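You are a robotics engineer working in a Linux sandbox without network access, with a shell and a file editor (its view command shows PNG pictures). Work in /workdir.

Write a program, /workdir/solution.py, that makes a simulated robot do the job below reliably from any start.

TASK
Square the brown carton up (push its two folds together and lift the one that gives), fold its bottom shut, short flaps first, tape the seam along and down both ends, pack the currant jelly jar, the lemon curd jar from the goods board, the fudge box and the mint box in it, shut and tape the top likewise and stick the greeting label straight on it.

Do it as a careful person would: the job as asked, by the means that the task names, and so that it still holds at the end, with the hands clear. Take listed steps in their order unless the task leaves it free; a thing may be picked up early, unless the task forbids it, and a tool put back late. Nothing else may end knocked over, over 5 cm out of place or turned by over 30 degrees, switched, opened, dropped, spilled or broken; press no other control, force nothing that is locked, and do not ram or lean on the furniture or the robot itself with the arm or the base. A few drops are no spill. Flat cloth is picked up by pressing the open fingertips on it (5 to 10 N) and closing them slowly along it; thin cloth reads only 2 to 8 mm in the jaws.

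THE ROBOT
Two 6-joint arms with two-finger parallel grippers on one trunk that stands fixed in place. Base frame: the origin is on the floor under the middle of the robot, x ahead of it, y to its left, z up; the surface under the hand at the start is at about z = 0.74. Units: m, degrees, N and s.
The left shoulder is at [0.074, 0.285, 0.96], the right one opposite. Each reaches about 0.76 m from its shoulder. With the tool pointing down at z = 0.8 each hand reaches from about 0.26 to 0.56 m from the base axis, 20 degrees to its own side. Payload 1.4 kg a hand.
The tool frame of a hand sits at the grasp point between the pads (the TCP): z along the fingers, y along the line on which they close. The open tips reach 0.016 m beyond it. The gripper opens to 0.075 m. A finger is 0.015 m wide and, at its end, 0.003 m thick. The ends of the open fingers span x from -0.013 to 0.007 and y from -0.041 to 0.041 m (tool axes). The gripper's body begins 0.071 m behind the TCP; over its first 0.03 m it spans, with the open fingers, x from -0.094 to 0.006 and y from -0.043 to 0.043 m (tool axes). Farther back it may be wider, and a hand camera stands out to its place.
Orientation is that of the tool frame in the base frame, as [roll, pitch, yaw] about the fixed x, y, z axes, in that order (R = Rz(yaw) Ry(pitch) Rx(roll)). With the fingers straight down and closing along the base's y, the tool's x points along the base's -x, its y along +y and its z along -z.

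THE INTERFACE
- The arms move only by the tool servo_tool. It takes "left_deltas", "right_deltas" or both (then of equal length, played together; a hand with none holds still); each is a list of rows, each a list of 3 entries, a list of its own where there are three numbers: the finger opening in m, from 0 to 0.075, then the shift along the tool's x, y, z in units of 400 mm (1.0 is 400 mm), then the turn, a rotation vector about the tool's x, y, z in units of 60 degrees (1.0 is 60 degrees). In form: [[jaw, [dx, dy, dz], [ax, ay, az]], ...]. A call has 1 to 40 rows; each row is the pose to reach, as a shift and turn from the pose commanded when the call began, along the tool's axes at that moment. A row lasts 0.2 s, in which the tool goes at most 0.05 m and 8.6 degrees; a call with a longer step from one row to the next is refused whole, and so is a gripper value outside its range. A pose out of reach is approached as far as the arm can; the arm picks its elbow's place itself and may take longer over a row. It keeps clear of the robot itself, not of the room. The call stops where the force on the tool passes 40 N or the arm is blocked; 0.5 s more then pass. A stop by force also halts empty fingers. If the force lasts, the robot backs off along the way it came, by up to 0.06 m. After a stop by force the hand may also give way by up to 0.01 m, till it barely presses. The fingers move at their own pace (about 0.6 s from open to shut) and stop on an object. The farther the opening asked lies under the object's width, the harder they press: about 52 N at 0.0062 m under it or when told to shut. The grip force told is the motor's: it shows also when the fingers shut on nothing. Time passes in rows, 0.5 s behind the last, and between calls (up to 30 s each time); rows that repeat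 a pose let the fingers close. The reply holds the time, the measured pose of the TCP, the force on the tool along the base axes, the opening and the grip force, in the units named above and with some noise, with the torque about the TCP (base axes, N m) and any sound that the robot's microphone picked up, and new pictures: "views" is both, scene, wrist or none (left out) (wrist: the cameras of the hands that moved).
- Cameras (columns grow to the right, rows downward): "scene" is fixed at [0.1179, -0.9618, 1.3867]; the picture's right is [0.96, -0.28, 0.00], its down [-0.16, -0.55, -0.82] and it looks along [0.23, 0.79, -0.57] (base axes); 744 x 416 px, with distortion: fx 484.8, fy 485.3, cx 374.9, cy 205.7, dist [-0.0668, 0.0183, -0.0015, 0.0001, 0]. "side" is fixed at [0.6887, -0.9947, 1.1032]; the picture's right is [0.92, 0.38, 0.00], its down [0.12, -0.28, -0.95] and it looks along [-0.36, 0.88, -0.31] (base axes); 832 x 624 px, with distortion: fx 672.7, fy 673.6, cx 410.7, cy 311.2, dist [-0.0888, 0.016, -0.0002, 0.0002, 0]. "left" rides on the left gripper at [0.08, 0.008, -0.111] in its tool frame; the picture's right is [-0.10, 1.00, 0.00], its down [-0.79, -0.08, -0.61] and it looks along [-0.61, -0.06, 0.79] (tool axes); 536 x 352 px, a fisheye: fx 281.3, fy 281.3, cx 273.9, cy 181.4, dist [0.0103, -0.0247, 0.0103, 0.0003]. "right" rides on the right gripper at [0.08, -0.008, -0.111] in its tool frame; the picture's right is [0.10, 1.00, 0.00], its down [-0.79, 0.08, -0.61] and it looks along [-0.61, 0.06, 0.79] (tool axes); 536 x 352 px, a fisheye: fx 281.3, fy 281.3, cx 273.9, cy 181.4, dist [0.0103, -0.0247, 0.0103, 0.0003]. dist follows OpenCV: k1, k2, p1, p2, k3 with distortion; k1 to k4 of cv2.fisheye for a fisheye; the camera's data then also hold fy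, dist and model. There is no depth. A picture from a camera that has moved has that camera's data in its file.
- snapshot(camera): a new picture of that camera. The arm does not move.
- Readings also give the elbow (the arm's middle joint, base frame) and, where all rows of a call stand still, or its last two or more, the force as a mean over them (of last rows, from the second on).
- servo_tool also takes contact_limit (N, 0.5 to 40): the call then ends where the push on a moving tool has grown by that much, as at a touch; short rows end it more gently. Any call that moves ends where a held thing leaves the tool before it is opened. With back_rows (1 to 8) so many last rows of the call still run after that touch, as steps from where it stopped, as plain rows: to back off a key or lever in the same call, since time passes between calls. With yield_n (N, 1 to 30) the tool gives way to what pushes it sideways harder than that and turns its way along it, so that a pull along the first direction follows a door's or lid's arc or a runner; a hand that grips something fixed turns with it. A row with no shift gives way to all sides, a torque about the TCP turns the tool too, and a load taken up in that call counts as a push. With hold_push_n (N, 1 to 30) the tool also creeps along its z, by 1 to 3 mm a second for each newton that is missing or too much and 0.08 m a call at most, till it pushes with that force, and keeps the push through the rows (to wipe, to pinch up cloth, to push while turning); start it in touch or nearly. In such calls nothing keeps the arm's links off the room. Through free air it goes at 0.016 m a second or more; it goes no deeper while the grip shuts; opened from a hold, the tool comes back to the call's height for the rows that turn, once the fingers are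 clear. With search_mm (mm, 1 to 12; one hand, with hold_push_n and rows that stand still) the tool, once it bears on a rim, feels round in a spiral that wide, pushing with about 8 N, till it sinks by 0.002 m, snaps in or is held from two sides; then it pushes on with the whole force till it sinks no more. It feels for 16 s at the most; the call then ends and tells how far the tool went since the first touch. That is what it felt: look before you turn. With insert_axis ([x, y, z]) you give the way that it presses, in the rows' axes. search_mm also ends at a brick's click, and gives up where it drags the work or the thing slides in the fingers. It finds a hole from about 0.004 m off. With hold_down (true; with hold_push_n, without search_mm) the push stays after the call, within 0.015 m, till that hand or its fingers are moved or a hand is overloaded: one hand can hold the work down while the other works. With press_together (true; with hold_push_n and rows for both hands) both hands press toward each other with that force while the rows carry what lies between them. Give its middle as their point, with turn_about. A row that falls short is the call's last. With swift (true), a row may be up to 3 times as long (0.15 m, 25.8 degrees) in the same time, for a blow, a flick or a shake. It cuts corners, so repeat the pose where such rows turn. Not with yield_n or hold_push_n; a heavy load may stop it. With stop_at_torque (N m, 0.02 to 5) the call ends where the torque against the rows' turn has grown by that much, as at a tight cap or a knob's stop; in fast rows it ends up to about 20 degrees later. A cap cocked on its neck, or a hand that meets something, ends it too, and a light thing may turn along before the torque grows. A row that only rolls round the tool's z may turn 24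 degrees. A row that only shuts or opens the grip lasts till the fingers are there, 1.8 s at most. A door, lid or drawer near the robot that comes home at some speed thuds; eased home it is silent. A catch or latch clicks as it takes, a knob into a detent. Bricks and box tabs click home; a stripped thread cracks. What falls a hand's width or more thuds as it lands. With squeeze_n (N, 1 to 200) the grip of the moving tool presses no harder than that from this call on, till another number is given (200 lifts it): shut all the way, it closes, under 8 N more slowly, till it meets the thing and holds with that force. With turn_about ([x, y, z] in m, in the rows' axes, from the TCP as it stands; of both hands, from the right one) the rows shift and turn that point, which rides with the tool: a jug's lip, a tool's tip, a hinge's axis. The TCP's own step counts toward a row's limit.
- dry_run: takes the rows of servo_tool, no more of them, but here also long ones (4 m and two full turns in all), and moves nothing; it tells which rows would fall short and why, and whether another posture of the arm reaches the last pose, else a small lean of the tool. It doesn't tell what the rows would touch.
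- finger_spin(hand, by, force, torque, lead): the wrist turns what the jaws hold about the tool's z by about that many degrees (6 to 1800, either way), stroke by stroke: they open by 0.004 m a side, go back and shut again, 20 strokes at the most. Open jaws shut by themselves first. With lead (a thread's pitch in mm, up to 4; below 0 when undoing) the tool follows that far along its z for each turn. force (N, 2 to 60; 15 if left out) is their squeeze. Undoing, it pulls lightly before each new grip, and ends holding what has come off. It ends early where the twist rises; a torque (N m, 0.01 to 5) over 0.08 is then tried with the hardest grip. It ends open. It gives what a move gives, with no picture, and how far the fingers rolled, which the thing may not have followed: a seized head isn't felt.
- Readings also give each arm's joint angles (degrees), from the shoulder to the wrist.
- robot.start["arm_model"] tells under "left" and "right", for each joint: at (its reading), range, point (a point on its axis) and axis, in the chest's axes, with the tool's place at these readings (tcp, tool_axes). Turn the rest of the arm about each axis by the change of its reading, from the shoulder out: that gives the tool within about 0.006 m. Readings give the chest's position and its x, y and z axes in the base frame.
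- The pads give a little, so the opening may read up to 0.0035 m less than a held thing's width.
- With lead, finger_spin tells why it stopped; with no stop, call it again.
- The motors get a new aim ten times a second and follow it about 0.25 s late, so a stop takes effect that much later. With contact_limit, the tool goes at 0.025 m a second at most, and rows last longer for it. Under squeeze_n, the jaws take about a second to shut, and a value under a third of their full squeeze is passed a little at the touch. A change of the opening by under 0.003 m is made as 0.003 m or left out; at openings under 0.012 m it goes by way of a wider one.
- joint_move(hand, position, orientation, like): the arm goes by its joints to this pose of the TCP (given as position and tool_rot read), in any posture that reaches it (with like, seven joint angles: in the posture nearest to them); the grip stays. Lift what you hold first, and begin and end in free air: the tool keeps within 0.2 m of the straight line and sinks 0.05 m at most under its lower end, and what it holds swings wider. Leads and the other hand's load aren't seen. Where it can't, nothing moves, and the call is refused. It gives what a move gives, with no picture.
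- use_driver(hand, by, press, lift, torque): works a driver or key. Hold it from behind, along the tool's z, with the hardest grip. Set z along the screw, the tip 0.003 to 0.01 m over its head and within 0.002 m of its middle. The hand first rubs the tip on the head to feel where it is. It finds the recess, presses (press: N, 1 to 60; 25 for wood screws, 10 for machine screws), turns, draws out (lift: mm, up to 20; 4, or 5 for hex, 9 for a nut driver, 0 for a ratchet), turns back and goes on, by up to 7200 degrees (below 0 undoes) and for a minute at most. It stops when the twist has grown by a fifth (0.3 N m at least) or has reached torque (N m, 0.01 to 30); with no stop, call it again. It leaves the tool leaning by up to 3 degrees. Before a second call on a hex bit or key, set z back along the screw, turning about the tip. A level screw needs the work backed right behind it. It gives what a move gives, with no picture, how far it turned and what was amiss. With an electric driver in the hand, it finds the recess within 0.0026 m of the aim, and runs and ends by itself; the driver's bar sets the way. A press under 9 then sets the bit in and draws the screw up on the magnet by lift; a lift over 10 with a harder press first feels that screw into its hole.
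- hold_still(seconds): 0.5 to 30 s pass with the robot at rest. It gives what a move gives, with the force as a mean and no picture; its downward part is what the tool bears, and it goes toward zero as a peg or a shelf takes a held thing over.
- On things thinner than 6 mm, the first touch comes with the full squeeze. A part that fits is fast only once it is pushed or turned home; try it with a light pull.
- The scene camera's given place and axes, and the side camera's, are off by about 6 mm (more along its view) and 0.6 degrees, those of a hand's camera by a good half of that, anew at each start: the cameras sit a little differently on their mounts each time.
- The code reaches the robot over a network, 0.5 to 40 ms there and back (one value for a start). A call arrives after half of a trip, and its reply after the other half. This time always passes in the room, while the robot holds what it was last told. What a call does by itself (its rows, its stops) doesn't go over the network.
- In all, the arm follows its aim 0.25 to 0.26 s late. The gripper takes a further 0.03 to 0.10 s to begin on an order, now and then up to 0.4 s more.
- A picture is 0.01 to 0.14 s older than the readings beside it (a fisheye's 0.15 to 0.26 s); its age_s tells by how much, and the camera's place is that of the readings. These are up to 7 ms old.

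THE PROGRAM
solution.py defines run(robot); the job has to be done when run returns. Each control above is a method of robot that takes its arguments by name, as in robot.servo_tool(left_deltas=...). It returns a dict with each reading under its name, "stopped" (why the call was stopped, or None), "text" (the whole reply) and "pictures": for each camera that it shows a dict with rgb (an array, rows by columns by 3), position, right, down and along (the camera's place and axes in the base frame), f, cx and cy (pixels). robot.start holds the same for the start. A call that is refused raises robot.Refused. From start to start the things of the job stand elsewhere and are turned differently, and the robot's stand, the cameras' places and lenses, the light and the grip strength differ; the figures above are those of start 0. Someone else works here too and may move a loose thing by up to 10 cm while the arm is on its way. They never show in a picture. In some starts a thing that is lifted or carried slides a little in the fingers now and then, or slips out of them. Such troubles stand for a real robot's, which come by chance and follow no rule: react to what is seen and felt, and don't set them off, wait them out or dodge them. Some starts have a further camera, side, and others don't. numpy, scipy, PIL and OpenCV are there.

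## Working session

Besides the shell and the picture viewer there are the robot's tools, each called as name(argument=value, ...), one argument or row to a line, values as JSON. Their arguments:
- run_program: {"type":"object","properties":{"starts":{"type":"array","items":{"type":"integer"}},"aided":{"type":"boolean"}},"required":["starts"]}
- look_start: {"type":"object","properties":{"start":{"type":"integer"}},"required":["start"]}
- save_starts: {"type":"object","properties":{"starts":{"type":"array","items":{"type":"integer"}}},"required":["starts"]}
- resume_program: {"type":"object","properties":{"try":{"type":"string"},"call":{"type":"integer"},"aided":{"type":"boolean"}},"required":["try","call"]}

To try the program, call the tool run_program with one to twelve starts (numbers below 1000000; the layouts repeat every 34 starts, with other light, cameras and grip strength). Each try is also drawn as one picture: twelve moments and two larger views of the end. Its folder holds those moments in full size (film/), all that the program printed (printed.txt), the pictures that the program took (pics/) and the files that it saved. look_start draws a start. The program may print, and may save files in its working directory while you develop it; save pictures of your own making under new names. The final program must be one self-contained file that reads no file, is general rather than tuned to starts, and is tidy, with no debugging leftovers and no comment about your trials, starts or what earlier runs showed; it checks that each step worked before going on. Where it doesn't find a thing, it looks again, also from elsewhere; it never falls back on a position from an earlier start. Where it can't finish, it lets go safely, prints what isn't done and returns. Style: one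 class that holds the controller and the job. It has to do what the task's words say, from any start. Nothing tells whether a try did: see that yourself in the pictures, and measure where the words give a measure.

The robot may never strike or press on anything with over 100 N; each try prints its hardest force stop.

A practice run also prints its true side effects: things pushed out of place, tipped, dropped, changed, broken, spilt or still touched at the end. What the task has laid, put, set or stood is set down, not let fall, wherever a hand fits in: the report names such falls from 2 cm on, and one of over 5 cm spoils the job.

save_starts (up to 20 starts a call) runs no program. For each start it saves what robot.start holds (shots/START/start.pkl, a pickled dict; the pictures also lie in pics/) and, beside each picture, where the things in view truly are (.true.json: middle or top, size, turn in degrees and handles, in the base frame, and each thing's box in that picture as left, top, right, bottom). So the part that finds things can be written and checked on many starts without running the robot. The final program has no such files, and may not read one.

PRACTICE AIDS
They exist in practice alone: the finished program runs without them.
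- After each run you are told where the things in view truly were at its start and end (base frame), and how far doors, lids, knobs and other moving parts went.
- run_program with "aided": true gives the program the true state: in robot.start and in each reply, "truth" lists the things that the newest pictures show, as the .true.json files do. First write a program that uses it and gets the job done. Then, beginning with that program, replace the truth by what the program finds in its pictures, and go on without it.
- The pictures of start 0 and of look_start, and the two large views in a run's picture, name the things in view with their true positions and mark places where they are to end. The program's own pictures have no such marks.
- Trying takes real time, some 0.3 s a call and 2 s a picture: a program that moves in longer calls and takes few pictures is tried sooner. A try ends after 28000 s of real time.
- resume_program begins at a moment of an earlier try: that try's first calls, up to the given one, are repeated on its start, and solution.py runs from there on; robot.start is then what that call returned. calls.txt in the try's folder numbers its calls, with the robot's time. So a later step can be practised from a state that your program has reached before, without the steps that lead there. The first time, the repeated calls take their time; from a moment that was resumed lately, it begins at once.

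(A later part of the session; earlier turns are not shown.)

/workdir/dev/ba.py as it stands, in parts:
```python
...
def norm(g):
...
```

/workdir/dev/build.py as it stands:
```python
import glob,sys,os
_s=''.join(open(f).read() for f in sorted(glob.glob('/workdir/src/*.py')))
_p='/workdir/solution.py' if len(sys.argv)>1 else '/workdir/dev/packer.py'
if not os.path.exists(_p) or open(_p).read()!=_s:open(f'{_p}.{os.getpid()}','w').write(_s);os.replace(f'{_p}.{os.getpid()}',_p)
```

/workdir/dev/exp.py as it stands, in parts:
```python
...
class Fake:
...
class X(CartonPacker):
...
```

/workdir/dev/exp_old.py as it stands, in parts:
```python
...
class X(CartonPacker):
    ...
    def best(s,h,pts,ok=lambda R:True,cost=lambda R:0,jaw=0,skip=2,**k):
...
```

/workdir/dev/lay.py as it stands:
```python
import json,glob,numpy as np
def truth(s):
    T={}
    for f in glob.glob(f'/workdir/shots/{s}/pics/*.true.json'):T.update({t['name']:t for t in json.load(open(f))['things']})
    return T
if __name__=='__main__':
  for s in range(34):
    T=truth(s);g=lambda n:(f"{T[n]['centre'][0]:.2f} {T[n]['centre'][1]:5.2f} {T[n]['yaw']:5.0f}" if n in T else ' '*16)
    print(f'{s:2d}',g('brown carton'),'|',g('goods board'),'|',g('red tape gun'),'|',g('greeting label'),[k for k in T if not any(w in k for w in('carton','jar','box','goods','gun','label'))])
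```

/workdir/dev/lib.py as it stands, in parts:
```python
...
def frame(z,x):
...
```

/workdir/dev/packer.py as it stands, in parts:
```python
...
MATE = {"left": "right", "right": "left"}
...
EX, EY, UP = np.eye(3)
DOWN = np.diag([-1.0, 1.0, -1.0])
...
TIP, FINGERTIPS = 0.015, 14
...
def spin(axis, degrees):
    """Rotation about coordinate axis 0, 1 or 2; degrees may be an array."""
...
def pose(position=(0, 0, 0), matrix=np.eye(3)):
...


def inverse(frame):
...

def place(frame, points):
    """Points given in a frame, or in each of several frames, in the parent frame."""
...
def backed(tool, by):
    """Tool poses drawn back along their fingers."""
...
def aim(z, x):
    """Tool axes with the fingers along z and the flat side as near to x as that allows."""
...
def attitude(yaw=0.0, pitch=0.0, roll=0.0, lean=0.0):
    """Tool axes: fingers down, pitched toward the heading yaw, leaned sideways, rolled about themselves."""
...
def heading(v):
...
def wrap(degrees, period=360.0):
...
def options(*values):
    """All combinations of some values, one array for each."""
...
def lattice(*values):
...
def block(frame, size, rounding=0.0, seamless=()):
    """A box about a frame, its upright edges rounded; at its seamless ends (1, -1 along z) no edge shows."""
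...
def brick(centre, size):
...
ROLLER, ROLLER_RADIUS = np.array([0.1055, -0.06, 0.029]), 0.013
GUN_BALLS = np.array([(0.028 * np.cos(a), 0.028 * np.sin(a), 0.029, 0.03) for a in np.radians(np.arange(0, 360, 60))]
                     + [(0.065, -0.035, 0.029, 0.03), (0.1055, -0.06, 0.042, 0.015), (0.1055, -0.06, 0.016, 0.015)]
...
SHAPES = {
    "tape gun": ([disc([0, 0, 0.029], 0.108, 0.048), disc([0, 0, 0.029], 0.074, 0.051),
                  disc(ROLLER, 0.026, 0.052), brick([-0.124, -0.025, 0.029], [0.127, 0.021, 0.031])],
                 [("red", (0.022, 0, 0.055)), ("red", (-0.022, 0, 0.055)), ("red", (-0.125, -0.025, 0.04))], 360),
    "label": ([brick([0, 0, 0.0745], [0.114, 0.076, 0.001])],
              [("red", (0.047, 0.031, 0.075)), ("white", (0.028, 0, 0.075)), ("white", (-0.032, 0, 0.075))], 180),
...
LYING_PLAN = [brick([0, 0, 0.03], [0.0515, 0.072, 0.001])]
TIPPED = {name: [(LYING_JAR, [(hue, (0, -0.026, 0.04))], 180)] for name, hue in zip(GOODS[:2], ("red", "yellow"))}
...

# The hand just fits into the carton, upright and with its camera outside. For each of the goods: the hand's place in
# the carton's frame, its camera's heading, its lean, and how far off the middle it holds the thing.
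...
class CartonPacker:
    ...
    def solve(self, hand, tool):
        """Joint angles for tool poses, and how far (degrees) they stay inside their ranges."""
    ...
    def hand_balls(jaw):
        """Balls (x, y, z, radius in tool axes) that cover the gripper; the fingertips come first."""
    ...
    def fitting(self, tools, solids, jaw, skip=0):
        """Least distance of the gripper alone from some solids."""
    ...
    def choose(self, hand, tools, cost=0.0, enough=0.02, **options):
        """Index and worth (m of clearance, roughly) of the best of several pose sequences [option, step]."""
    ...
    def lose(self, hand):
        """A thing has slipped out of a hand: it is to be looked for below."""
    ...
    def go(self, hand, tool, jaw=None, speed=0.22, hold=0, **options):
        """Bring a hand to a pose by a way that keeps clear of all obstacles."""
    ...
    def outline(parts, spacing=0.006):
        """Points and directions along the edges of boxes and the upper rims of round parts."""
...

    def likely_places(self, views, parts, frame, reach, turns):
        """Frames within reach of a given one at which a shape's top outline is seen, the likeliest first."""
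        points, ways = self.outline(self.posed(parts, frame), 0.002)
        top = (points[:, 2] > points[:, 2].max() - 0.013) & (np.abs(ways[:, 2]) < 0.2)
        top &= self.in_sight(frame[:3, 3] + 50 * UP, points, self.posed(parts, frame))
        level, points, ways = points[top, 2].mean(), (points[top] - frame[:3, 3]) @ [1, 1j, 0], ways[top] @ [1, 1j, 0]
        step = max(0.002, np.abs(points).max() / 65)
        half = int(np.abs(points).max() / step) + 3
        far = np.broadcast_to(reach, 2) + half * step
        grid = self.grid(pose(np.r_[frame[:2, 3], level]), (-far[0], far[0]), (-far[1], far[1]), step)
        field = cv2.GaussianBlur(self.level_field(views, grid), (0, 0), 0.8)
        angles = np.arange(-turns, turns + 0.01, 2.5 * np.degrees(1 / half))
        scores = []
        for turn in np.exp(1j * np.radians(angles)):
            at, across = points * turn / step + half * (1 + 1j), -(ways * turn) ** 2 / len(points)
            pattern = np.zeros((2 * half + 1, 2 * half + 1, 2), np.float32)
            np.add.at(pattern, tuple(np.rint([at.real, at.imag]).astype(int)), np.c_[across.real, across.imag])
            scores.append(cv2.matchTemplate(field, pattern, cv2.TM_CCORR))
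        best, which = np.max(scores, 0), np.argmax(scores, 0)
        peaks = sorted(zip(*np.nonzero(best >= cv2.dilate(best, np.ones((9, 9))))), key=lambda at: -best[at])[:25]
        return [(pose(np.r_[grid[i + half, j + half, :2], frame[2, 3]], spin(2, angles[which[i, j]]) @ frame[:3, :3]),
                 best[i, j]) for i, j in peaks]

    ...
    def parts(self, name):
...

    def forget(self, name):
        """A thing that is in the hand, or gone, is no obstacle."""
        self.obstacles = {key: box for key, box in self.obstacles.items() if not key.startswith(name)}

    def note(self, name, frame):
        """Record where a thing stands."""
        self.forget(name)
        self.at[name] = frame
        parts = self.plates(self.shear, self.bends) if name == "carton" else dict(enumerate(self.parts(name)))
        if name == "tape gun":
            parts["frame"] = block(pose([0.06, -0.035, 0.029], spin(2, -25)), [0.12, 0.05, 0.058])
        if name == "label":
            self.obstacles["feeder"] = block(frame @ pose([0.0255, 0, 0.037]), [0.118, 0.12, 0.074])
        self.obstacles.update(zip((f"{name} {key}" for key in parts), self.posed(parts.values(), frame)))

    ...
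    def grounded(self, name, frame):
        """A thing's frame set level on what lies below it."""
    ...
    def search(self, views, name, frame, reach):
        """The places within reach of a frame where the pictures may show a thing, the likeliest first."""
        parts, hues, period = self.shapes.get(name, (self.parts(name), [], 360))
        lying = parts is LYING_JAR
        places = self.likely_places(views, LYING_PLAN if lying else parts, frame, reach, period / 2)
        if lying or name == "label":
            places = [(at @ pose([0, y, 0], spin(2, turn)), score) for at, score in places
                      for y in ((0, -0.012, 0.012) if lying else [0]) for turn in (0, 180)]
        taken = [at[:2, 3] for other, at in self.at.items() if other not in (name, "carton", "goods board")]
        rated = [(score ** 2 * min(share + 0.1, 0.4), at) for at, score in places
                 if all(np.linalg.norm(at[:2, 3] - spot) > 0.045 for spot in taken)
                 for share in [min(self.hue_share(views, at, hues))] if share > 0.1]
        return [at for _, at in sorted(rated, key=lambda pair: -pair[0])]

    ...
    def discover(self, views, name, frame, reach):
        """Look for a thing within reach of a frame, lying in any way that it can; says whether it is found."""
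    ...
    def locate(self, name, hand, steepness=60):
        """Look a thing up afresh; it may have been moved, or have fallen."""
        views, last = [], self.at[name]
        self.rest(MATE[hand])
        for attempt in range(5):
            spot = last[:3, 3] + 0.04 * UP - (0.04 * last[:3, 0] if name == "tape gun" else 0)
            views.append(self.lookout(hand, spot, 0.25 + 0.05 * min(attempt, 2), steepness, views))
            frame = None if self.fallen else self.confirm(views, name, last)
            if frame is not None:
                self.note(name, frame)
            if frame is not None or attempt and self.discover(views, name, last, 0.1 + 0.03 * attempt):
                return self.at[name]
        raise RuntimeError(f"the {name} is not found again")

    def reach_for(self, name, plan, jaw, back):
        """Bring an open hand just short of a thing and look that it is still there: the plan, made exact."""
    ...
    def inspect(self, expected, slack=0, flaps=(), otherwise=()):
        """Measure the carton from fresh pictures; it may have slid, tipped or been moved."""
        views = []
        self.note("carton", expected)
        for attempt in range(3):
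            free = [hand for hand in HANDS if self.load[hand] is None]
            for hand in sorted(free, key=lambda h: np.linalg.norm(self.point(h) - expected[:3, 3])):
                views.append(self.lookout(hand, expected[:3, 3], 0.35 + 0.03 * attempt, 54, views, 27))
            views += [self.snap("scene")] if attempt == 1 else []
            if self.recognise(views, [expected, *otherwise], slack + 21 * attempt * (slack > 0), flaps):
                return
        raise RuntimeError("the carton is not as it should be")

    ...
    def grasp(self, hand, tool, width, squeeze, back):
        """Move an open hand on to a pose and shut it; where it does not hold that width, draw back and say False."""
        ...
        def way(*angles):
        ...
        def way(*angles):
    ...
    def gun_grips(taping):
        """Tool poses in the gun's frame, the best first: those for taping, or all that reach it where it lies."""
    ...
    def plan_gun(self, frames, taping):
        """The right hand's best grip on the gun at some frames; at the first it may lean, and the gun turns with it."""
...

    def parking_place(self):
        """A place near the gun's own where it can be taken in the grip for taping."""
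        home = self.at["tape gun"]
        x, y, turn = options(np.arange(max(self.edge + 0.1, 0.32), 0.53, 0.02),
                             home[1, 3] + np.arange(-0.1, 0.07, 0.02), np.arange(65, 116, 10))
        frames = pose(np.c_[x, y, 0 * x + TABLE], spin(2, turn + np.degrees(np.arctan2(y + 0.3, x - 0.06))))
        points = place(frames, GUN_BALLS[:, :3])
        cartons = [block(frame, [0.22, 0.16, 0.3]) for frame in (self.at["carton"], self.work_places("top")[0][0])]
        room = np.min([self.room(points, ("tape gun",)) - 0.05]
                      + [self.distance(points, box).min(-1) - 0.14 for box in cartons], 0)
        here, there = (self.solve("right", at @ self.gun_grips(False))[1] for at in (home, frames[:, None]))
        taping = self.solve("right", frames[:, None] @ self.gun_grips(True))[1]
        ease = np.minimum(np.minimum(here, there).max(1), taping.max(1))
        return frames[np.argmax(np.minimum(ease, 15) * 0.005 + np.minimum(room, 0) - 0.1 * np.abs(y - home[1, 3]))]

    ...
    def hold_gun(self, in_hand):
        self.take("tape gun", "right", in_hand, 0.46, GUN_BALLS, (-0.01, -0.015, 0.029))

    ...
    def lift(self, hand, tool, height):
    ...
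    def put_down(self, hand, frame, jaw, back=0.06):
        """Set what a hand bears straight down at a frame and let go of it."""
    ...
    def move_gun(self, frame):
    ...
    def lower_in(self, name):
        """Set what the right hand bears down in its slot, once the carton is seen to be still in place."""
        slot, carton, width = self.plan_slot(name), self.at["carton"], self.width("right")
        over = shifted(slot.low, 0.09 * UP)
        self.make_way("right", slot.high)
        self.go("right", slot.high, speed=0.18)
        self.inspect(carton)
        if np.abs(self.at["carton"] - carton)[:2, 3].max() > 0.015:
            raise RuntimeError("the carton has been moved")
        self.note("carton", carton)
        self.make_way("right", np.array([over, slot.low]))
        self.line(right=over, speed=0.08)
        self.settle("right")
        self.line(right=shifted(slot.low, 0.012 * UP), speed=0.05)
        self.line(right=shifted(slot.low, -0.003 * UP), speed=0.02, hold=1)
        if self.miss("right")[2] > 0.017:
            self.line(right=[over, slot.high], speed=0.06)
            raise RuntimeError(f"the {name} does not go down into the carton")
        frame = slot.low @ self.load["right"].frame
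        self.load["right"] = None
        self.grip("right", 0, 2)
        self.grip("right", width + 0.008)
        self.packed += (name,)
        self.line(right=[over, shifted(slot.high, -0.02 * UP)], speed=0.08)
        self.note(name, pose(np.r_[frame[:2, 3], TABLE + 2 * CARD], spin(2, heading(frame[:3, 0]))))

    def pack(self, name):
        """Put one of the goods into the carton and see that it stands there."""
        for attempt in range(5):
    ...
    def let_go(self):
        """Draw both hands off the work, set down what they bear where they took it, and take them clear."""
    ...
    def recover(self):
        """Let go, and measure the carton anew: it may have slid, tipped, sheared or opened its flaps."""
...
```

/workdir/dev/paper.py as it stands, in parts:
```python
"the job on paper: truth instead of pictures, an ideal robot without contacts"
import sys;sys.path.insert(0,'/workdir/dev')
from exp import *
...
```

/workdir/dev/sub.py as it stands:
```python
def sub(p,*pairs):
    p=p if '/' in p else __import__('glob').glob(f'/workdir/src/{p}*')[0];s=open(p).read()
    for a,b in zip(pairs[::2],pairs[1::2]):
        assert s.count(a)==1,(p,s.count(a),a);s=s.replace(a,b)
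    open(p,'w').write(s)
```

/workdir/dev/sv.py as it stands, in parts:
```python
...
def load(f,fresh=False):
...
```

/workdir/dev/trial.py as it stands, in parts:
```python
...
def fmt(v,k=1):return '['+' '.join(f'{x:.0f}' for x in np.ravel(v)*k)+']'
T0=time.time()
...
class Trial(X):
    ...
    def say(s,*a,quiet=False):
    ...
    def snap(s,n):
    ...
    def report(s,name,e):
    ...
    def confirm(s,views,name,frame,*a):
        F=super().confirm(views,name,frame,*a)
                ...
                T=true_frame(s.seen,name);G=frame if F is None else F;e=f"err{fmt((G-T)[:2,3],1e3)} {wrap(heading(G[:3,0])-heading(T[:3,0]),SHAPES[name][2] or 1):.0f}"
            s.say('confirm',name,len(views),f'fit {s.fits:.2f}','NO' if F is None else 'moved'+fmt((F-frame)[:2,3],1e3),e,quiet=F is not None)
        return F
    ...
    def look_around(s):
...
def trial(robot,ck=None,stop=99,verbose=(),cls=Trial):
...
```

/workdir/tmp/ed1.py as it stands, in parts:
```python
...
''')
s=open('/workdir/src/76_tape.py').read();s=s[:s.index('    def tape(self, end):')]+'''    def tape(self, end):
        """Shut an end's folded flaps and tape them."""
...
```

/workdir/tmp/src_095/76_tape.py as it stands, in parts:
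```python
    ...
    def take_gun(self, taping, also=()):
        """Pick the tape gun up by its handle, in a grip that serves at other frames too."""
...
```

```bash
cd /workdir && python3 - <<'EOF'
import sys
sys.path.insert(0,'/workdir/dev')
from sub import sub
sub('00_','''# The hand just fits into the carton''','''# The gun's own frame when it has fallen on its other side, or on its edge with the roller down or up.
GUN_RESTS = [pose([0, 0, 0.058], spin(0, 180)), pose([0, 0.029, 0.058], spin(0, 90) @ spin(2, 7)),
             pose([0, -0.029, 0.054], spin(0, -90) @ spin(2, -21))]
HANDLE_PLAN = [brick([-0.145, 0, 0.028], [0.08, 0.031, 0.001])]
TIPPED["tape gun"] = [([block(rest @ part.frame @ pose(matrix=way), 2 * part.half, part.rounding)
                        for part in SHAPES["tape gun"][0] for way in [np.eye(3)] + [DOWN] * (part.rounding > 0)],
                       [("red", place(rest, (x, -0.025, 0.029)) + 0.01 * UP) for x in (-0.13, -0.17)], 360)
                      for rest in GUN_RESTS]

# The hand just fits into the carton''')
sub('55_','''            parts["frame"] = block(pose([0.06, -0.035, 0.029], spin(2, -25)), [0.12, 0.05, 0.058])''',
'''            parts["frame"] = block(self.gun_rest() @ pose([0.06, -0.035, 0.029], spin(2, -25)), [0.12, 0.05, 0.058])''',
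'''    def forget(self, name):''','''    def gun_rest(self):
        """The tape gun's own frame in the level one in which it is noted."""
        return self.parts("tape gun")[0].frame @ inverse(SHAPES["tape gun"][0][0].frame)

    def forget(self, name):''',
'''        places = self.likely_places(views, LYING_PLAN if lying else parts, frame, reach, period / 2)''',
'''        on_edge = name == "tape gun" and abs(self.gun_rest()[2, 2]) < 0.5
        plan = LYING_PLAN if lying else HANDLE_PLAN if on_edge else parts
        places = self.likely_places(views, plan, frame, reach, period / 2, 100 if on_edge else 25)''',
'''        views, last = [], self.at[name]
        self.rest(MATE[hand])
        for attempt in range(5):
            spot = last[:3, 3] + 0.04 * UP - (0.04 * last[:3, 0] if name == "tape gun" else 0)
''','''        views, last, long = [], self.at[name], name == "tape gun"
        self.rest(MATE[hand])
        for attempt, aside in enumerate([(0, 0)] * 3 + [(0, 0.13), (0, -0.13), (0.1, 0), (-0.1, 0)]):
            spot = last[:3, 3] + np.r_[aside, 0.04] - 0.04 * long * last[:3, 0]
''',
'''            if frame is not None or attempt and self.discover(views, name, last, 0.1 + 0.03 * attempt):''',
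'''            if frame is not None or attempt and self.discover(views, name, last, 0.1 + 0.03 * attempt + 0.08 * long):''')
sub('50_','''frame, reach, turns):
        """Frames within''','''frame, reach, turns, count=25):
        """Frames within''','''        peaks = sorted(zip(*np.nonzero(best >= cv2.dilate(best, np.ones((9, 9))))), key=lambda at: -best[at])[:25]''',
'''        peaks = sorted(zip(*np.nonzero(best >= cv2.dilate(best, np.ones((9, 9))))), key=lambda at: -best[at])[:count]''')
sub('76_','''    def parking_place(self):
        """A place near the gun's own where it can be taken in the grip for taping."""
        home = self.at["tape gun"]
        x, y, turn = options(np.arange(max(self.edge + 0.1, 0.32), 0.53, 0.02),
                             home[1, 3] + np.arange(-0.1, 0.07, 0.02), np.arange(65, 116, 10))
''','''    def gun_places(self, turns, step):
        """Places near the gun's own, turned so far from the arm's reach, and how well each keeps out of the way."""
        home = (self.at["tape gun"] if self.gun_home is None else self.gun_home)[1, 3]
        x, y, turn = options(np.arange(max(self.edge + 0.1, 0.32), 0.53, step), home + np.arange(-0.1, 0.07, step), turns)
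''',
'''        here, there = (self.solve("right", at @ self.gun_grips(False))[1] for at in (home, frames[:, None]))
''','''        return frames, np.minimum(room, 0) - 0.1 * np.abs(y - home)

    def parking_place(self):
        """A place near the gun's own where it can be taken in the grip for taping."""
        frames, merit = self.gun_places(np.arange(65, 116, 10), 0.02)
        here, there = (self.solve("right", at @ self.gun_grips(False))[1]
                       for at in (self.at["tape gun"], frames[:, None]))
''',
'''np.minimum(ease, 15) * 0.005 + np.minimum(room, 0) - 0.1 * np.abs(y - home[1, 3]))]''','''np.minimum(ease, 15) * 0.005 + merit)]

    def plan_tipping(self, tilts):
        """A grip from above on a fallen gun's handle, and a free place to set it down at one of some tilts."""
        places, merit = self.gun_places(np.arange(0, 360, 20), 0.04)
        tilted = pose(matrix=spin(0, np.array(tilts)))
        rims = place(tilted, self.outline(self.parts("tape gun"))[0])
        tilted[:, 2, 3] = -rims[..., 2].min(1)
        frames = (places[:, None] @ tilted).reshape(-1, 4, 4)
        cost = (0.0005 * (80 - np.abs(tilts)) - merit[:, None]).ravel()
        handle, plans = place(self.gun_rest(), [-0.097, -0.025, 0.029]), []
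        for pitch, roll in ((35, 0), (22, 0), (48, 0), (15, 180), (30, 180), (0, 180)):
            grip = pose(handle, attitude(0, pitch, roll))
            take, put = (self.choose("right", np.stack([backed(tools, 0.06), tools], 1), costs, 0.012, jaw=0.05,
                                     skip=FINGERTIPS, ignore=["tape gun"], other=False)
                         for tools, costs in ((self.at["tape gun"][None] @ grip, 0), (frames @ grip, cost)))
            worth = min(take[1], put[1]) - 0.3 * cost[put[0]]
            plans.append(SimpleNamespace(hand="right", grip=grip, frame=frames[put[0]], worth=worth))
        return max(plans, key=lambda plan: plan.worth)

    def tip_gun(self, tilts):
        """Set the gun down so tilted about its length that it tips on to its next side."""
        plan, rest = self.reach_for("tape gun", lambda: self.plan_tipping(tilts), 0.05, 0.06), self.gun_rest()
        tool = self.at["tape gun"] @ plan.grip
        if self.grasp("right", tool, 0.022 if abs(rest[2, 2]) > 0.5 else 0.031, 200, 0.06):
            self.take("tape gun", "right", inverse(plan.grip), GUN_MASS,
                      np.c_[place(rest, GUN_BALLS[:, :3]), GUN_BALLS[:, 3]], place(rest, GUN_CENTRE))
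            self.lift("right", tool, 0.05)
            self.put_down("right", plan.frame, 0.05)
            self.shapes["tape gun"] = SHAPES["tape gun"]
            self.note("tape gun", self.grounded("tape gun", plan.frame @ rest))
        self.locate("tape gun", "right")

    def right_gun(self):
        """See to it that the gun lies on its proper side."""
        for attempt in range(4):
            side, up = self.gun_rest()[1:3, 2]
            if up > 0.5:
                return
            self.tip_gun([-72, -78] if up < -0.5 else side * np.array([50, 60, 70]))
        raise RuntimeError("the tape gun cannot be laid on its side")''',
'''        for attempt in range(3):
            plan = self.reach_for("tape gun", lambda: self.plan_gun(''','''        for attempt in range(3):
            self.right_gun()
            plan = self.reach_for("tape gun", lambda: self.plan_gun(''',
'''in_hand, 0.46, GUN_BALLS, (-0.01, -0.015, 0.029))''','''in_hand, GUN_MASS, GUN_BALLS, GUN_CENTRE)''')
sub('00_','''GUN_BALLS = np.array(''','''GUN_MASS, GUN_CENTRE = 0.46, (-0.01, -0.015, 0.029)
GUN_BALLS = np.array(''')
sub('90_','''                self.packed += (name,)
''','''                self.packed += (name,)
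        if name == "tape gun":
            self.right_gun()
            if "top" not in self.taped and np.linalg.norm((self.at[name] - self.parking_place())[:2, 3]) > 0.08:
                self.move_gun(self.parking_place())
''')
EOF
awk 'length>120' src/*.py; python3 dev/build.py; grep -n "def room" -A8 src/*.py | cut -d- -f3-; python3 - <<'EOF'
import pickle
d=pickle.load(open('/workdir/runs/093_start85/s0.pkl','rb'))
print(d['truth'].get('red tape gun'), d['seen'].get('red tape gun'), d['at']['tape gun'])
EOF
sed -n 11,60p dev/paper.py
```

```text
        x, y, turn = options(np.arange(max(self.edge + 0.1, 0.32), 0.53, step), home + np.arange(-0.1, 0.07, step), turns)
src/70_square.py:15:    def room(self, points, but=("carton",)):
        """Least distance of points [..., point] from the things on the table."""
        others = [box for name, box in self.obstacles.items() if not name.startswith(but + ("table",))]
        return np.min([self.distance(points, box).min(-1) for box in others], 0)

    def plan_squaring(self, frame):
        """The left fingertip pins the strip of the front flap that sticks out, the right one swings the fold up."""
        ground = self.ground(frame)
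        along, lean, tilt, roll = options([0.12, 0.1, 0.08], [36, 41], np.arange(-49, 22, 7), [0, 180])
None {'name': 'red tape gun', 'centre': [0.507, -0.593, 0.769], 'size': [0.307, 0.125, 0.058], 'yaw': -7.0, 'tilt': 0, 'foot_top_z': [0.74, 0.798], 'handles': [[0.412, -0.598, 0.769]]} [[ 0.9925389   0.12192841  0.          0.54974072]
 [-0.12192841  0.9925389   0.         -0.58422467]
 [ 0.          0.          1.          0.74      ]
 [ 0.          0.          0.          1.        ]]
class Dry(Fake):
    class Refused(Exception):pass
    def __init__(s,n):
        super().__init__(n);s.r=dict(s.start);s.r['stopped']=None;s.r['text']=''
    def servo_tool(s,**k):
        s.r=dict(s.r)
        for h in HANDS:
            rows=k.get(h+'_deltas')
            if not rows:continue
            T=pose(s.r[h+'_position'],Rotation.from_euler('xyz',s.r[h+'_tool_rot'],degrees=True).as_matrix())@pose(np.array(rows[-1][1])*.4,rotation(np.radians(rows[-1][2])*60))
            s.r[h+'_position']=T[:3,3];s.r[h+'_tool_rot']=Rotation.from_matrix(T[:3,:3]).as_euler('xyz',degrees=True);s.r[h+'_width']=rows[-1][0];n=len(rows)
        s.r['time']+=n*.2+.5;return s.r
    def snapshot(s,camera):return s.r
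    def hold_still(s,seconds):s.r['time']+=seconds;return s.r
def layout(b,n):
    T={}
    for k in(n,n+34):
        if os.path.exists(f'/workdir/shots/{k}'):T.update(truth(k))
    import glob
    for f in glob.glob('/workdir/runs/06[78]_start*/survey.pkl'):
        if int(f.split('start')[1].split('/')[0])%34==n:
            c=f'/workdir/tmp/T{n}.pkl'
            if not os.path.exists(c):pickle.dump(pickle.load(open(f,'rb'))['T'],open(c,'wb'))
            T.update(pickle.load(open(c,'rb')))
    if 'brown carton' not in T:
        t=T['brown carton inside'];T['brown carton']=dict(centre=np.array(t['top'])+.045*spin(2,t['yaw'])[:,1],yaw=t['yaw'])
    C=true_frame(T,'carton');co=place(C,np.c_[options([-.18,.18],[0],[-.128,.128]).T])
    if 'red tape gun' not in T:T['red tape gun']=dict(centre=[T['brown carton']['centre'][0]+.05,co[:,1].min()-.14,.77],yaw=0)
    if 'goods board' not in T:T['goods board']=dict(centre=np.mean([T[k]['centre'] for k in GOODS if k in T],0),yaw=T['mint box']['yaw'])
    for name in(*SHAPES,'carton'):b.note(name,true_frame(T,name))
    f=f'/workdir/tmp/room{n}.pkl'
    if os.path.exists(f):r=pickle.load(open(f,'rb'));b.edge,b.obstacles['leaflet']=r['edge'],r['leaflet'];[b.note(k,v) for k,v in r.get('at',{}).items()]
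    else:
        b.edge=max(.17,min(co[:,0].min()-.02,b.at['goods board'][0,3]-.13));foot=max(co[:,0].max()+.04,b.at['label'][0,3]+.05)
        b.obstacles['leaflet']=block(pose([foot,b.at['label'][1,3]-.32,.74],spin(1,30))@pose([.05,0,.14]),[.1,.47,.38])
    b.obstacles['table']=brick([b.edge+.5,0,.64],[1,2,.2]);b.right_end=min(b.at['tape gun'][1,3]-.1,-.6)

def draw(b,S=420,extra=()):
    "top view"
    im=np.full((int(.85*S),int(1.25*S),3),255,np.uint8);px=lambda p:np.int32(np.c_[(.45-p[:,1])*S,(.9-p[:,0])*S])
    for k,o in sorted(b.obstacles.items(),key=lambda kv:kv[0]!='table'):
        c=place(o.frame,options([-1,1],[-1,1],[-1,1]).T*o.half)
        if k=='leaflet':
            c=place(o.frame,options(np.linspace(-1,1,30),np.linspace(-1,1,30),np.linspace(-1,1,30)).T*o.half);c=c[(c[:,2]>.74)&(c[:,2]<.76)]
        if o.rounding:cv2.circle(im,tuple(px(o.frame[None,:3,3])[0].tolist()),int(o.rounding*S),(0,0,200),1)
        else:cv2.polylines(im,[cv2.convexHull(px(c))],True,(0,100,180) if 'carton' in k else (0,0,0),1)
    for p,col in extra:
        for u in px(np.reshape(p,(-1,3))):cv2.circle(im,tuple(u.tolist()),2,col,-1)
    return im
```

```bash
cd /workdir && python3 - <<'EOF'
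import sys
sys.path.insert(0,'/workdir/dev')
from sub import sub
sub('76_','''        x, y, turn = options(np.arange(max(self.edge + 0.1, 0.32), 0.53, step), home + np.arange(-0.1, 0.07, step), turns)''',
'''        x, y, turn = options(np.arange(max(self.edge + 0.1, 0.32), 0.53, step),
                             home + np.arange(-0.1, 0.07, step), turns)''')
EOF
cat > dev/t_tip.py <<'EOF'
import sys;sys.path.insert(0,'/workdir/dev')
from trial import *
from exp import Fake
for ck in sys.argv[1:]:
    b=Trial(Fake(3),ck);P=b.at['tape gun'];print(ck,'gun',fmt(P[:2,3],1e3),round(heading(P[:3,0])),'carton',fmt(b.at['carton'][:2,3],1e3))
    for k,tilts in ((0,[-72,-78]),(1,[-50,-60,-70]),(2,[50,60,70])):
        out=[]
        for yaw in (0,90,180,270):
            b.shapes['tape gun']=TIPPED['tape gun'][k];b.note('tape gun',pose([.45,-.45,.74],spin(2,yaw)));t=time.time()
            p=b.plan_tipping(np.array(tilts));F=p.frame
            out.append(f"w{p.worth*1e3:.0f} at{fmt(F[:3,3],1e3)} h{heading(F[:3,0]):.0f} tilt{np.degrees(np.arctan2(F[2,1],F[2,2])):.0f} g{fmt(p.grip[:3,2],100)}{'+' if p.grip[0,0]>0 else '-'} {time.time()-t:.0f}s")
        print(k,*out,sep='\n   ',flush=True)
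EOF
(OMP_NUM_THREADS=1 python3 dev/t_tip.py 093_start85/s4 > tmp/a.txt 2>&1 & sleep 1; OMP_NUM_THREADS=1 python3 dev/t_tip.py 093_start89/s4 > tmp/b.txt 2>&1; wait); cat tmp/a.txt tmp/b.txt
```

```text
093_start85/s4 gun [313 -585] 18 carton [427 -212]
0
   w9 at[520 -607 811] h66 tilt-78 g[37 0 -93]- 0s
   w10 at[400 -607 811] h78 tilt-78 g[0 0 -100]+ 0s
   w-296 at[400 -607 811] h78 tilt-78 g[0 0 -100]+ 0s
   w-14 at[520 -607 811] h66 tilt-78 g[37 0 -93]- 0s
1
   w8 at[520 -567 763] h30 tilt-60 g[37 0 -93]- 0s
   w8 at[360 -607 763] h94 tilt-60 g[0 0 -100]+ 0s
   w-275 at[360 -607 763] h94 tilt-60 g[0 0 -100]+ 0s
   w-25 at[520 -567 763] h30 tilt-60 g[37 0 -93]- 0s
2
   w8 at[480 -607 761] h-56 tilt60 g[37 0 -93]- 0s
   w8 at[400 -567 761] h-178 tilt60 g[0 0 -100]+ 0s
   w-295 at[400 -567 761] h-178 tilt60 g[0 0 -100]+ 0s
   w-26 at[480 -607 761] h-56 tilt60 g[37 0 -93]- 0s
093_start89/s4 gun [478 -515] 38 carton [389 -154]
0
   w-1 at[520 -518 808] h15 tilt-72 g[37 0 -93]- 0s
   w5 at[520 -518 808] h75 tilt-72 g[26 0 -97]+ 0s
   w-278 at[520 -518 808] h75 tilt-72 g[0 0 -100]+ 0s
   w-12 at[520 -518 808] h75 tilt-72 g[0 0 -100]+ 0s
1
   w6 at[480 -518 763] h13 tilt-60 g[37 0 -93]- 0s
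   w6 at[520 -518 763] h55 tilt-60 g[0 0 -100]+ 0s
   w-256 at[520 -518 763] h55 tilt-60 g[0 0 -100]+ 0s
   w-13 at[520 -518 763] h55 tilt-60 g[57 0 -82]- 0s
2
   w-5 at[480 -518 758] h-7 tilt50 g[37 0 -93]- 0s
   w-10 at[520 -518 758] h-145 tilt50 g[0 0 -100]+ 0s
   w-277 at[520 -518 758] h-145 tilt50 g[0 0 -100]+ 0s
   w-18 at[520 -518 758] h-5 tilt50 g[57 0 -82]- 0s
```

```bash
cd /workdir && cat > tmp/g.py <<'EOF'
import sys;sys.path.insert(0,'/workdir/dev')
from trial import *
from exp import Fake
b=Trial(Fake(3),'093_start85/s4')
print(b.hand_balls(.05).round(3)[14:])
for k in range(3):
    b.shapes['tape gun']=TIPPED['tape gun'][k]
    for x in (-.097,-.125):
        h=place(b.gun_rest(),[x,-.025,.029]);o=[]
        for roll in (0,180):
            for pitch in (-45,-30,-15,0,15,30,45):
                g=pose(h,attitude(0,pitch,roll))
                o.append(f"{pitch}:{1e3*b.fitting(np.array([g,backed(g,.03),backed(g,.06)]),b.parts('tape gun')[:1],.05).min():.0f}/{1e3*b.fitting(g,[brick([0,0,-.1],[2,2,.2])],.05,14):.0f}")
            o.append('|')
        print(k,x,fmt(h,1e3),*o)
EOF
OMP_NUM_THREADS=1 python3 tmp/g.py
```

```text
[[-0.003 -0.034 -0.04   0.009]
 [-0.003  0.034 -0.04   0.009]
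 [-0.025 -0.034 -0.04   0.009]
 [-0.025  0.034 -0.04   0.009]
 [-0.047 -0.034 -0.04   0.009]
 [-0.047  0.034 -0.04   0.009]
 [-0.004 -0.044 -0.058  0.01 ]
 [-0.004  0.044 -0.058  0.01 ]
 [-0.024 -0.044 -0.058  0.01 ]
 [-0.024  0.044 -0.058  0.01 ]
 [-0.044 -0.044 -0.058  0.01 ]
 [-0.044  0.044 -0.058  0.01 ]
 [-0.064 -0.044 -0.058  0.01 ]
 [-0.064  0.044 -0.058  0.01 ]
 [-0.084 -0.044 -0.058  0.01 ]
 [-0.084  0.044 -0.058  0.01 ]
 [-0.006 -0.032 -0.07   0.012]
 [-0.006  0.    -0.07   0.012]
 [-0.006  0.032 -0.07   0.012]
 [-0.031 -0.032 -0.07   0.012]
 [-0.031  0.    -0.07   0.012]
 [-0.031  0.032 -0.07   0.012]
 [-0.057 -0.032 -0.07   0.012]
 [-0.057  0.    -0.07   0.012]
 [-0.057  0.032 -0.07   0.012]
 [-0.082 -0.032 -0.07   0.012]
 [-0.082  0.    -0.07   0.012]
 [-0.082  0.032 -0.07   0.012]
 [-0.085  0.    -0.097  0.015]
 [-0.044  0.    -0.1    0.031]
 [-0.044  0.    -0.13   0.031]
 [-0.044  0.    -0.16   0.031]
 [ 0.     0.    -0.128  0.009]
 [ 0.02   0.    -0.128  0.009]
 [ 0.04   0.    -0.128  0.009]
 [ 0.06   0.    -0.128  0.009]
 [ 0.087  0.    -0.12   0.02 ]]
0 -0.097 [-97 25 29] -45:-31/1 -30:-26/27 -15:-7/46 0:6/60 15:14/59 30:23/56 45:32/32 | -45:-19/32 -30:16/56 -15:30/59 0:37/60 15:37/46 30:34/27 45:32/1 |
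0 -0.125 [-125 25 29] -45:-31/1 -30:-26/27 -15:0/46 0:20/60 15:36/59 30:50/56 45:60/32 | -45:-21/32 -30:16/56 -15:49/59 0:65/60 15:65/46 30:62/27 45:60/1 |
1 -0.097 [-93 -0 21] -45:-55/-7 -30:-55/20 -15:-36/39 0:-31/52 15:-5/52 30:15/49 45:27/25 | -45:-27/25 -30:-26/49 -15:-13/52 0:10/52 15:35/39 30:42/20 45:39/-7 |
1 -0.125 [-121 -0 18] -45:-55/-10 -30:-44/16 -15:-36/35 0:-17/49 15:11/48 30:34/45 45:55/21 | -45:-44/21 -30:-44/45 -15:-20/48 0:13/49 15:46/35 30:69/16 45:66/-10 |
2 -0.097 [-100 0 43] -45:-55/14 -30:-36/41 -15:-31/60 0:-5/74 15:15/73 30:27/70 45:35/46 | -45:-26/46 -30:-13/70 -15:9/73 0:35/74 15:42/60 30:39/41 45:36/14 |
2 -0.125 [-126 0 33] -45:-55/4 -30:-39/31 -15:-28/50 0:-1/64 15:24/63 30:48/60 45:60/36 | -45:-44/36 -30:-34/60 -15:-1/63 0:32/64 15:64/50 30:67/31 45:64/4 |
```

```bash
cd /workdir && python3 - <<'EOF'
import sys
sys.path.insert(0,'/workdir/dev')
from sub import sub
s=open('src/76_tape.py').read()
a=s.index('        handle, plans = place(self.gun_rest()');b=s.index('        return max(plans, key=lambda plan: plan.worth)\n\n    def tip_gun')
s=s[:a]+'''        handle, plans, lean = place(self.gun_rest(), [-0.097, -0.025, 0.029]), [], np.array([0, -12, 12, -24, 24])
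        for pitch, roll in lattice([35, 22, 48, 10, -3, -15, -30], [0, 180]):
            held, grips = (pose(handle, spin(0, by) @ attitude(0, pitch, roll)) for by in (0, lean))
            if self.fitting(held, self.parts("tape gun")[:1], 0.05) < 0.004:
                continue
            take, put = (self.choose("right", np.stack([backed(tools, 0.06), tools], 1), costs, 0.012, jaw=0.05,
                                     skip=FINGERTIPS, ignore=["tape gun"], other=False)
                         for tools, costs in ((self.at["tape gun"] @ grips, 0.001 * np.abs(lean)), (frames @ held, cost)))
            plans.append(SimpleNamespace(hand="right", grip=grips[take[0]], held=held, frame=frames[put[0]],
                                         worth=min(take[1], put[1]) - 0.3 * cost[put[0]]))
'''+s[b:]
s=s.replace('''"right", inverse(plan.grip), GUN_MASS,''','''"right", inverse(plan.held), GUN_MASS,''')
open('src/76_tape.py','w').write(s)
EOF
awk 'length>120' src/*.py; (OMP_NUM_THREADS=1 python3 dev/t_tip.py 093_start85/s4 > tmp/a.txt 2>&1; wait); cat tmp/a.txt
```

```text
                         for tools, costs in ((self.at["tape gun"] @ grips, 0.001 * np.abs(lean)), (frames @ held, cost)))
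093_start85/s4 gun [313 -585] 18 carton [427 -212]
0
   w10 at[520 -607 808] h26 tilt-72 g[17 0 -98]- 0s
   w10 at[480 -607 811] h84 tilt-78 g[-5 0 -100]+ 0s
   w10 at[400 -607 811] h78 tilt-78 g[-26 0 -97]+ 0s
   w-5 at[520 -607 811] h26 tilt-78 g[-5 0 -100]- 0s
1
   w8 at[520 -567 763] h30 tilt-60 g[37 0 -93]- 1s
   w8 at[320 -607 763] h90 tilt-60 g[-5 0 -100]+ 0s
   w7 at[320 -607 763] h90 tilt-60 g[-5 41 -91]+ 0s
   w-25 at[520 -567 763] h30 tilt-60 g[37 0 -93]- 0s
2
   w8 at[480 -607 761] h-56 tilt60 g[37 0 -93]- 0s
   w8 at[320 -567 761] h174 tilt60 g[17 -20 -96]+ 0s
   w8 at[520 -607 761] h-114 tilt60 g[-26 0 -97]+ 0s
   w-16 at[520 -607 761] h-54 tilt60 g[17 0 -98]- 0s
```

```bash
cd /workdir && python3 - <<'EOF'
s=open('src/76_tape.py').read()
s=s.replace('''            take, put = (self.choose("right", np.stack([backed(tools, 0.06), tools], 1), costs, 0.012, jaw=0.05,
                                     skip=FINGERTIPS, ignore=["tape gun"], other=False)
                         for tools, costs in ((self.at["tape gun"] @ grips, 0.001 * np.abs(lean)), (frames @ held, cost)))
''','''            choices = (self.at["tape gun"] @ grips, 0.001 * np.abs(lean)), (frames @ held, cost)
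            take, put = (self.choose("right", np.stack([backed(tools, 0.06), tools], 1), costs, 0.012, jaw=0.05,
                                     skip=FINGERTIPS, ignore=["tape gun"], other=False) for tools, costs in choices)
''')
open('src/76_tape.py','w').write(s)
EOF
cat > dev/gunx.py <<'EOF'
"practice of the recovery of a fallen gun"
import sys;sys.path.insert(0,'/workdir/dev')
from trial import *
G='tape gun'
FLATBOTH=([block(p.frame@pose(matrix=w),2*p.half,p.rounding) for p in SHAPES[G][0] for w in [np.eye(3)]+[DOWN]*(p.rounding>0)],SHAPES[G][1],360)
def kind(s):
    sh=s.shapes[G];return 'A' if sh is SHAPES[G] or sh is FLATBOTH else 'BCD'[[sh is t for t in TIPPED[G]].index(True)]
def true_gun(t):
    c,h=np.array(t['centre']),np.array(t['handles'][0]);k='A' if t['tilt']<30 else 'B' if t['tilt']>150 else 'C' if h[2]<.772 else 'D'
    rest=np.eye(4) if k=='A' else GUN_RESTS['BCD'.index(k)];A=place(rest,[[-.0333,-.007,.029],[-.127,-.025,.029]])
    R=spin(2,heading(c-h)-heading(A[0]-A[1]));return k,pose(np.r_[(c-R@A[0])[:2],.74],R)
class GX(Trial):
    def check(s,name):
        t=s.seen.get('red tape gun')
        if name==G and t:
            k,T=true_gun(t);F=s.at[G];s.say('found',kind(s),fmt(F[:2,3],1e3),round(heading(F[:3,0])),'true',k,'err',fmt((F-T)[:2,3],1e3),round(wrap(heading(F[:3,0])-heading(T[:3,0]))),t['centre'],t['tilt'],t['handles'])
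    def confirm(s,views,name,frame,*a):
        F=X.confirm(s,views,name,frame,*a);s.say('confirm',kind(s),len(views),f'fit {s.fits:.2f}','NO' if F is None else 'moved'+fmt((F-frame)[:2,3],1e3))
        for v in views:v.fields={}
        pickle.dump(dict(V=views,last=frame,t=s.seen.get('red tape gun'),wood=s.wood,at=s.at,obstacles=s.obstacles),open(f'conf{s.robot.n}.pkl','wb'));return F
    def locate(s,name,*a):
        s.seen={};V=[];snap=s.snap;s.snap=lambda n:V.append(snap(n)) or V[-1];last=s.at[name]
        try:X.locate(s,name,*a)
        except RuntimeError as e:s.say('LOCATE FAILED',e)
        finally:del s.snap
        for v in V:v.fields={}
        t=s.seen.get('red tape gun');pickle.dump(dict(V=V,last=last,t=t,wood=s.wood,at=s.at,obstacles=s.obstacles),open(f'gun{s.robot.n}.pkl','wb'));s.say('views',len(V));s.check(name)
        if t:
            k,T=true_gun(t)
            if k!=kind(s) or np.abs(s.at[G]-T)[:2,3].max()>.02:s.say('USING TRUTH');s.shapes[G]=SHAPES[G] if k=='A' else TIPPED[G]['BCD'.index(k)];s.note(G,T)
        return s.at[name]
    def plan_tipping(s,tilts):
        sh=s.shapes[G]
        if sh is SHAPES[G]:s.shapes[G]=FLATBOTH
        p=super().plan_tipping(np.array(tilts));s.shapes[G]=sh;F=p.frame
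        s.say('plan',kind(s),f"w{p.worth*1e3:.0f} at{fmt(F[:3,3],1e3)} h{heading(F[:3,0]):.0f} tilt{np.degrees(np.arctan2(F[2,1],F[2,2])):.0f} g{fmt(p.grip[:3,2],100)}{'+' if p.grip[0,0]>0 else '-'}");return p
    def drop(s,turn,tilt):
        s.take_gun(True);L=s.load['right'].frame
        x,y,h=options([.42,.46],[-.47,-.51],[90,105,120,135]);F=pose(np.c_[x,y,0*x+.9],spin(2,h+turn)@spin(1,tilt)@aim(EY,-UP))
        low=place(F,GUN_BALLS[:,:3])[...,2].min(1)-.02;F[:,2,3]+=.78-low
        T=F@inverse(L);s.go('right',T[s.choose('right',T[:,None],0,.02)[0]]);s.grip('right',.07,6)
        try:s.lose('right')
        except RuntimeError:s.recover()
def gunx(robot,prog,ck=None):
    b=GX(robot,ck);b.verbose=('put_down','grasp')
    if not ck:b.look_around();b.ck('s0');b.move_gun(b.parking_place());b.ck('parked')
    for st in prog:
        b.say('---',st)
        try:
            if st=='right':b.right_gun()
            elif st=='park':b.move_gun(b.parking_place())
            elif st[0]=='drop':b.drop(*st[1:])
            else:b.tip_gun(st)
        except Exception as e:b.report(st,e);b.let_go();b.locate(G,'right')
        if time.time()-T0>600:break
EOF
cat > solution.py <<'EOF'
import sys;sys.path.insert(0,'/workdir/dev')
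from gunx import *
def run(robot):
    me=int(os.getcwd().split('_start')[-1])
    if me==92:
        Trial.cap=640;trial(robot,stop=4,verbose=('tack',))
    else:gunx(robot,{90:[[72,78],[50,60,70],'right'],91:[[-72,-78],'right',('drop',0,30)],85:[('drop',0,15),('drop',0,50)]}[me])
EOF
python3 dev/build.py; awk 'length>120' src/*.py; cd dev; OMP_NUM_THREADS=1 python3 -c "import gunx"
```

```text
(no output)
```

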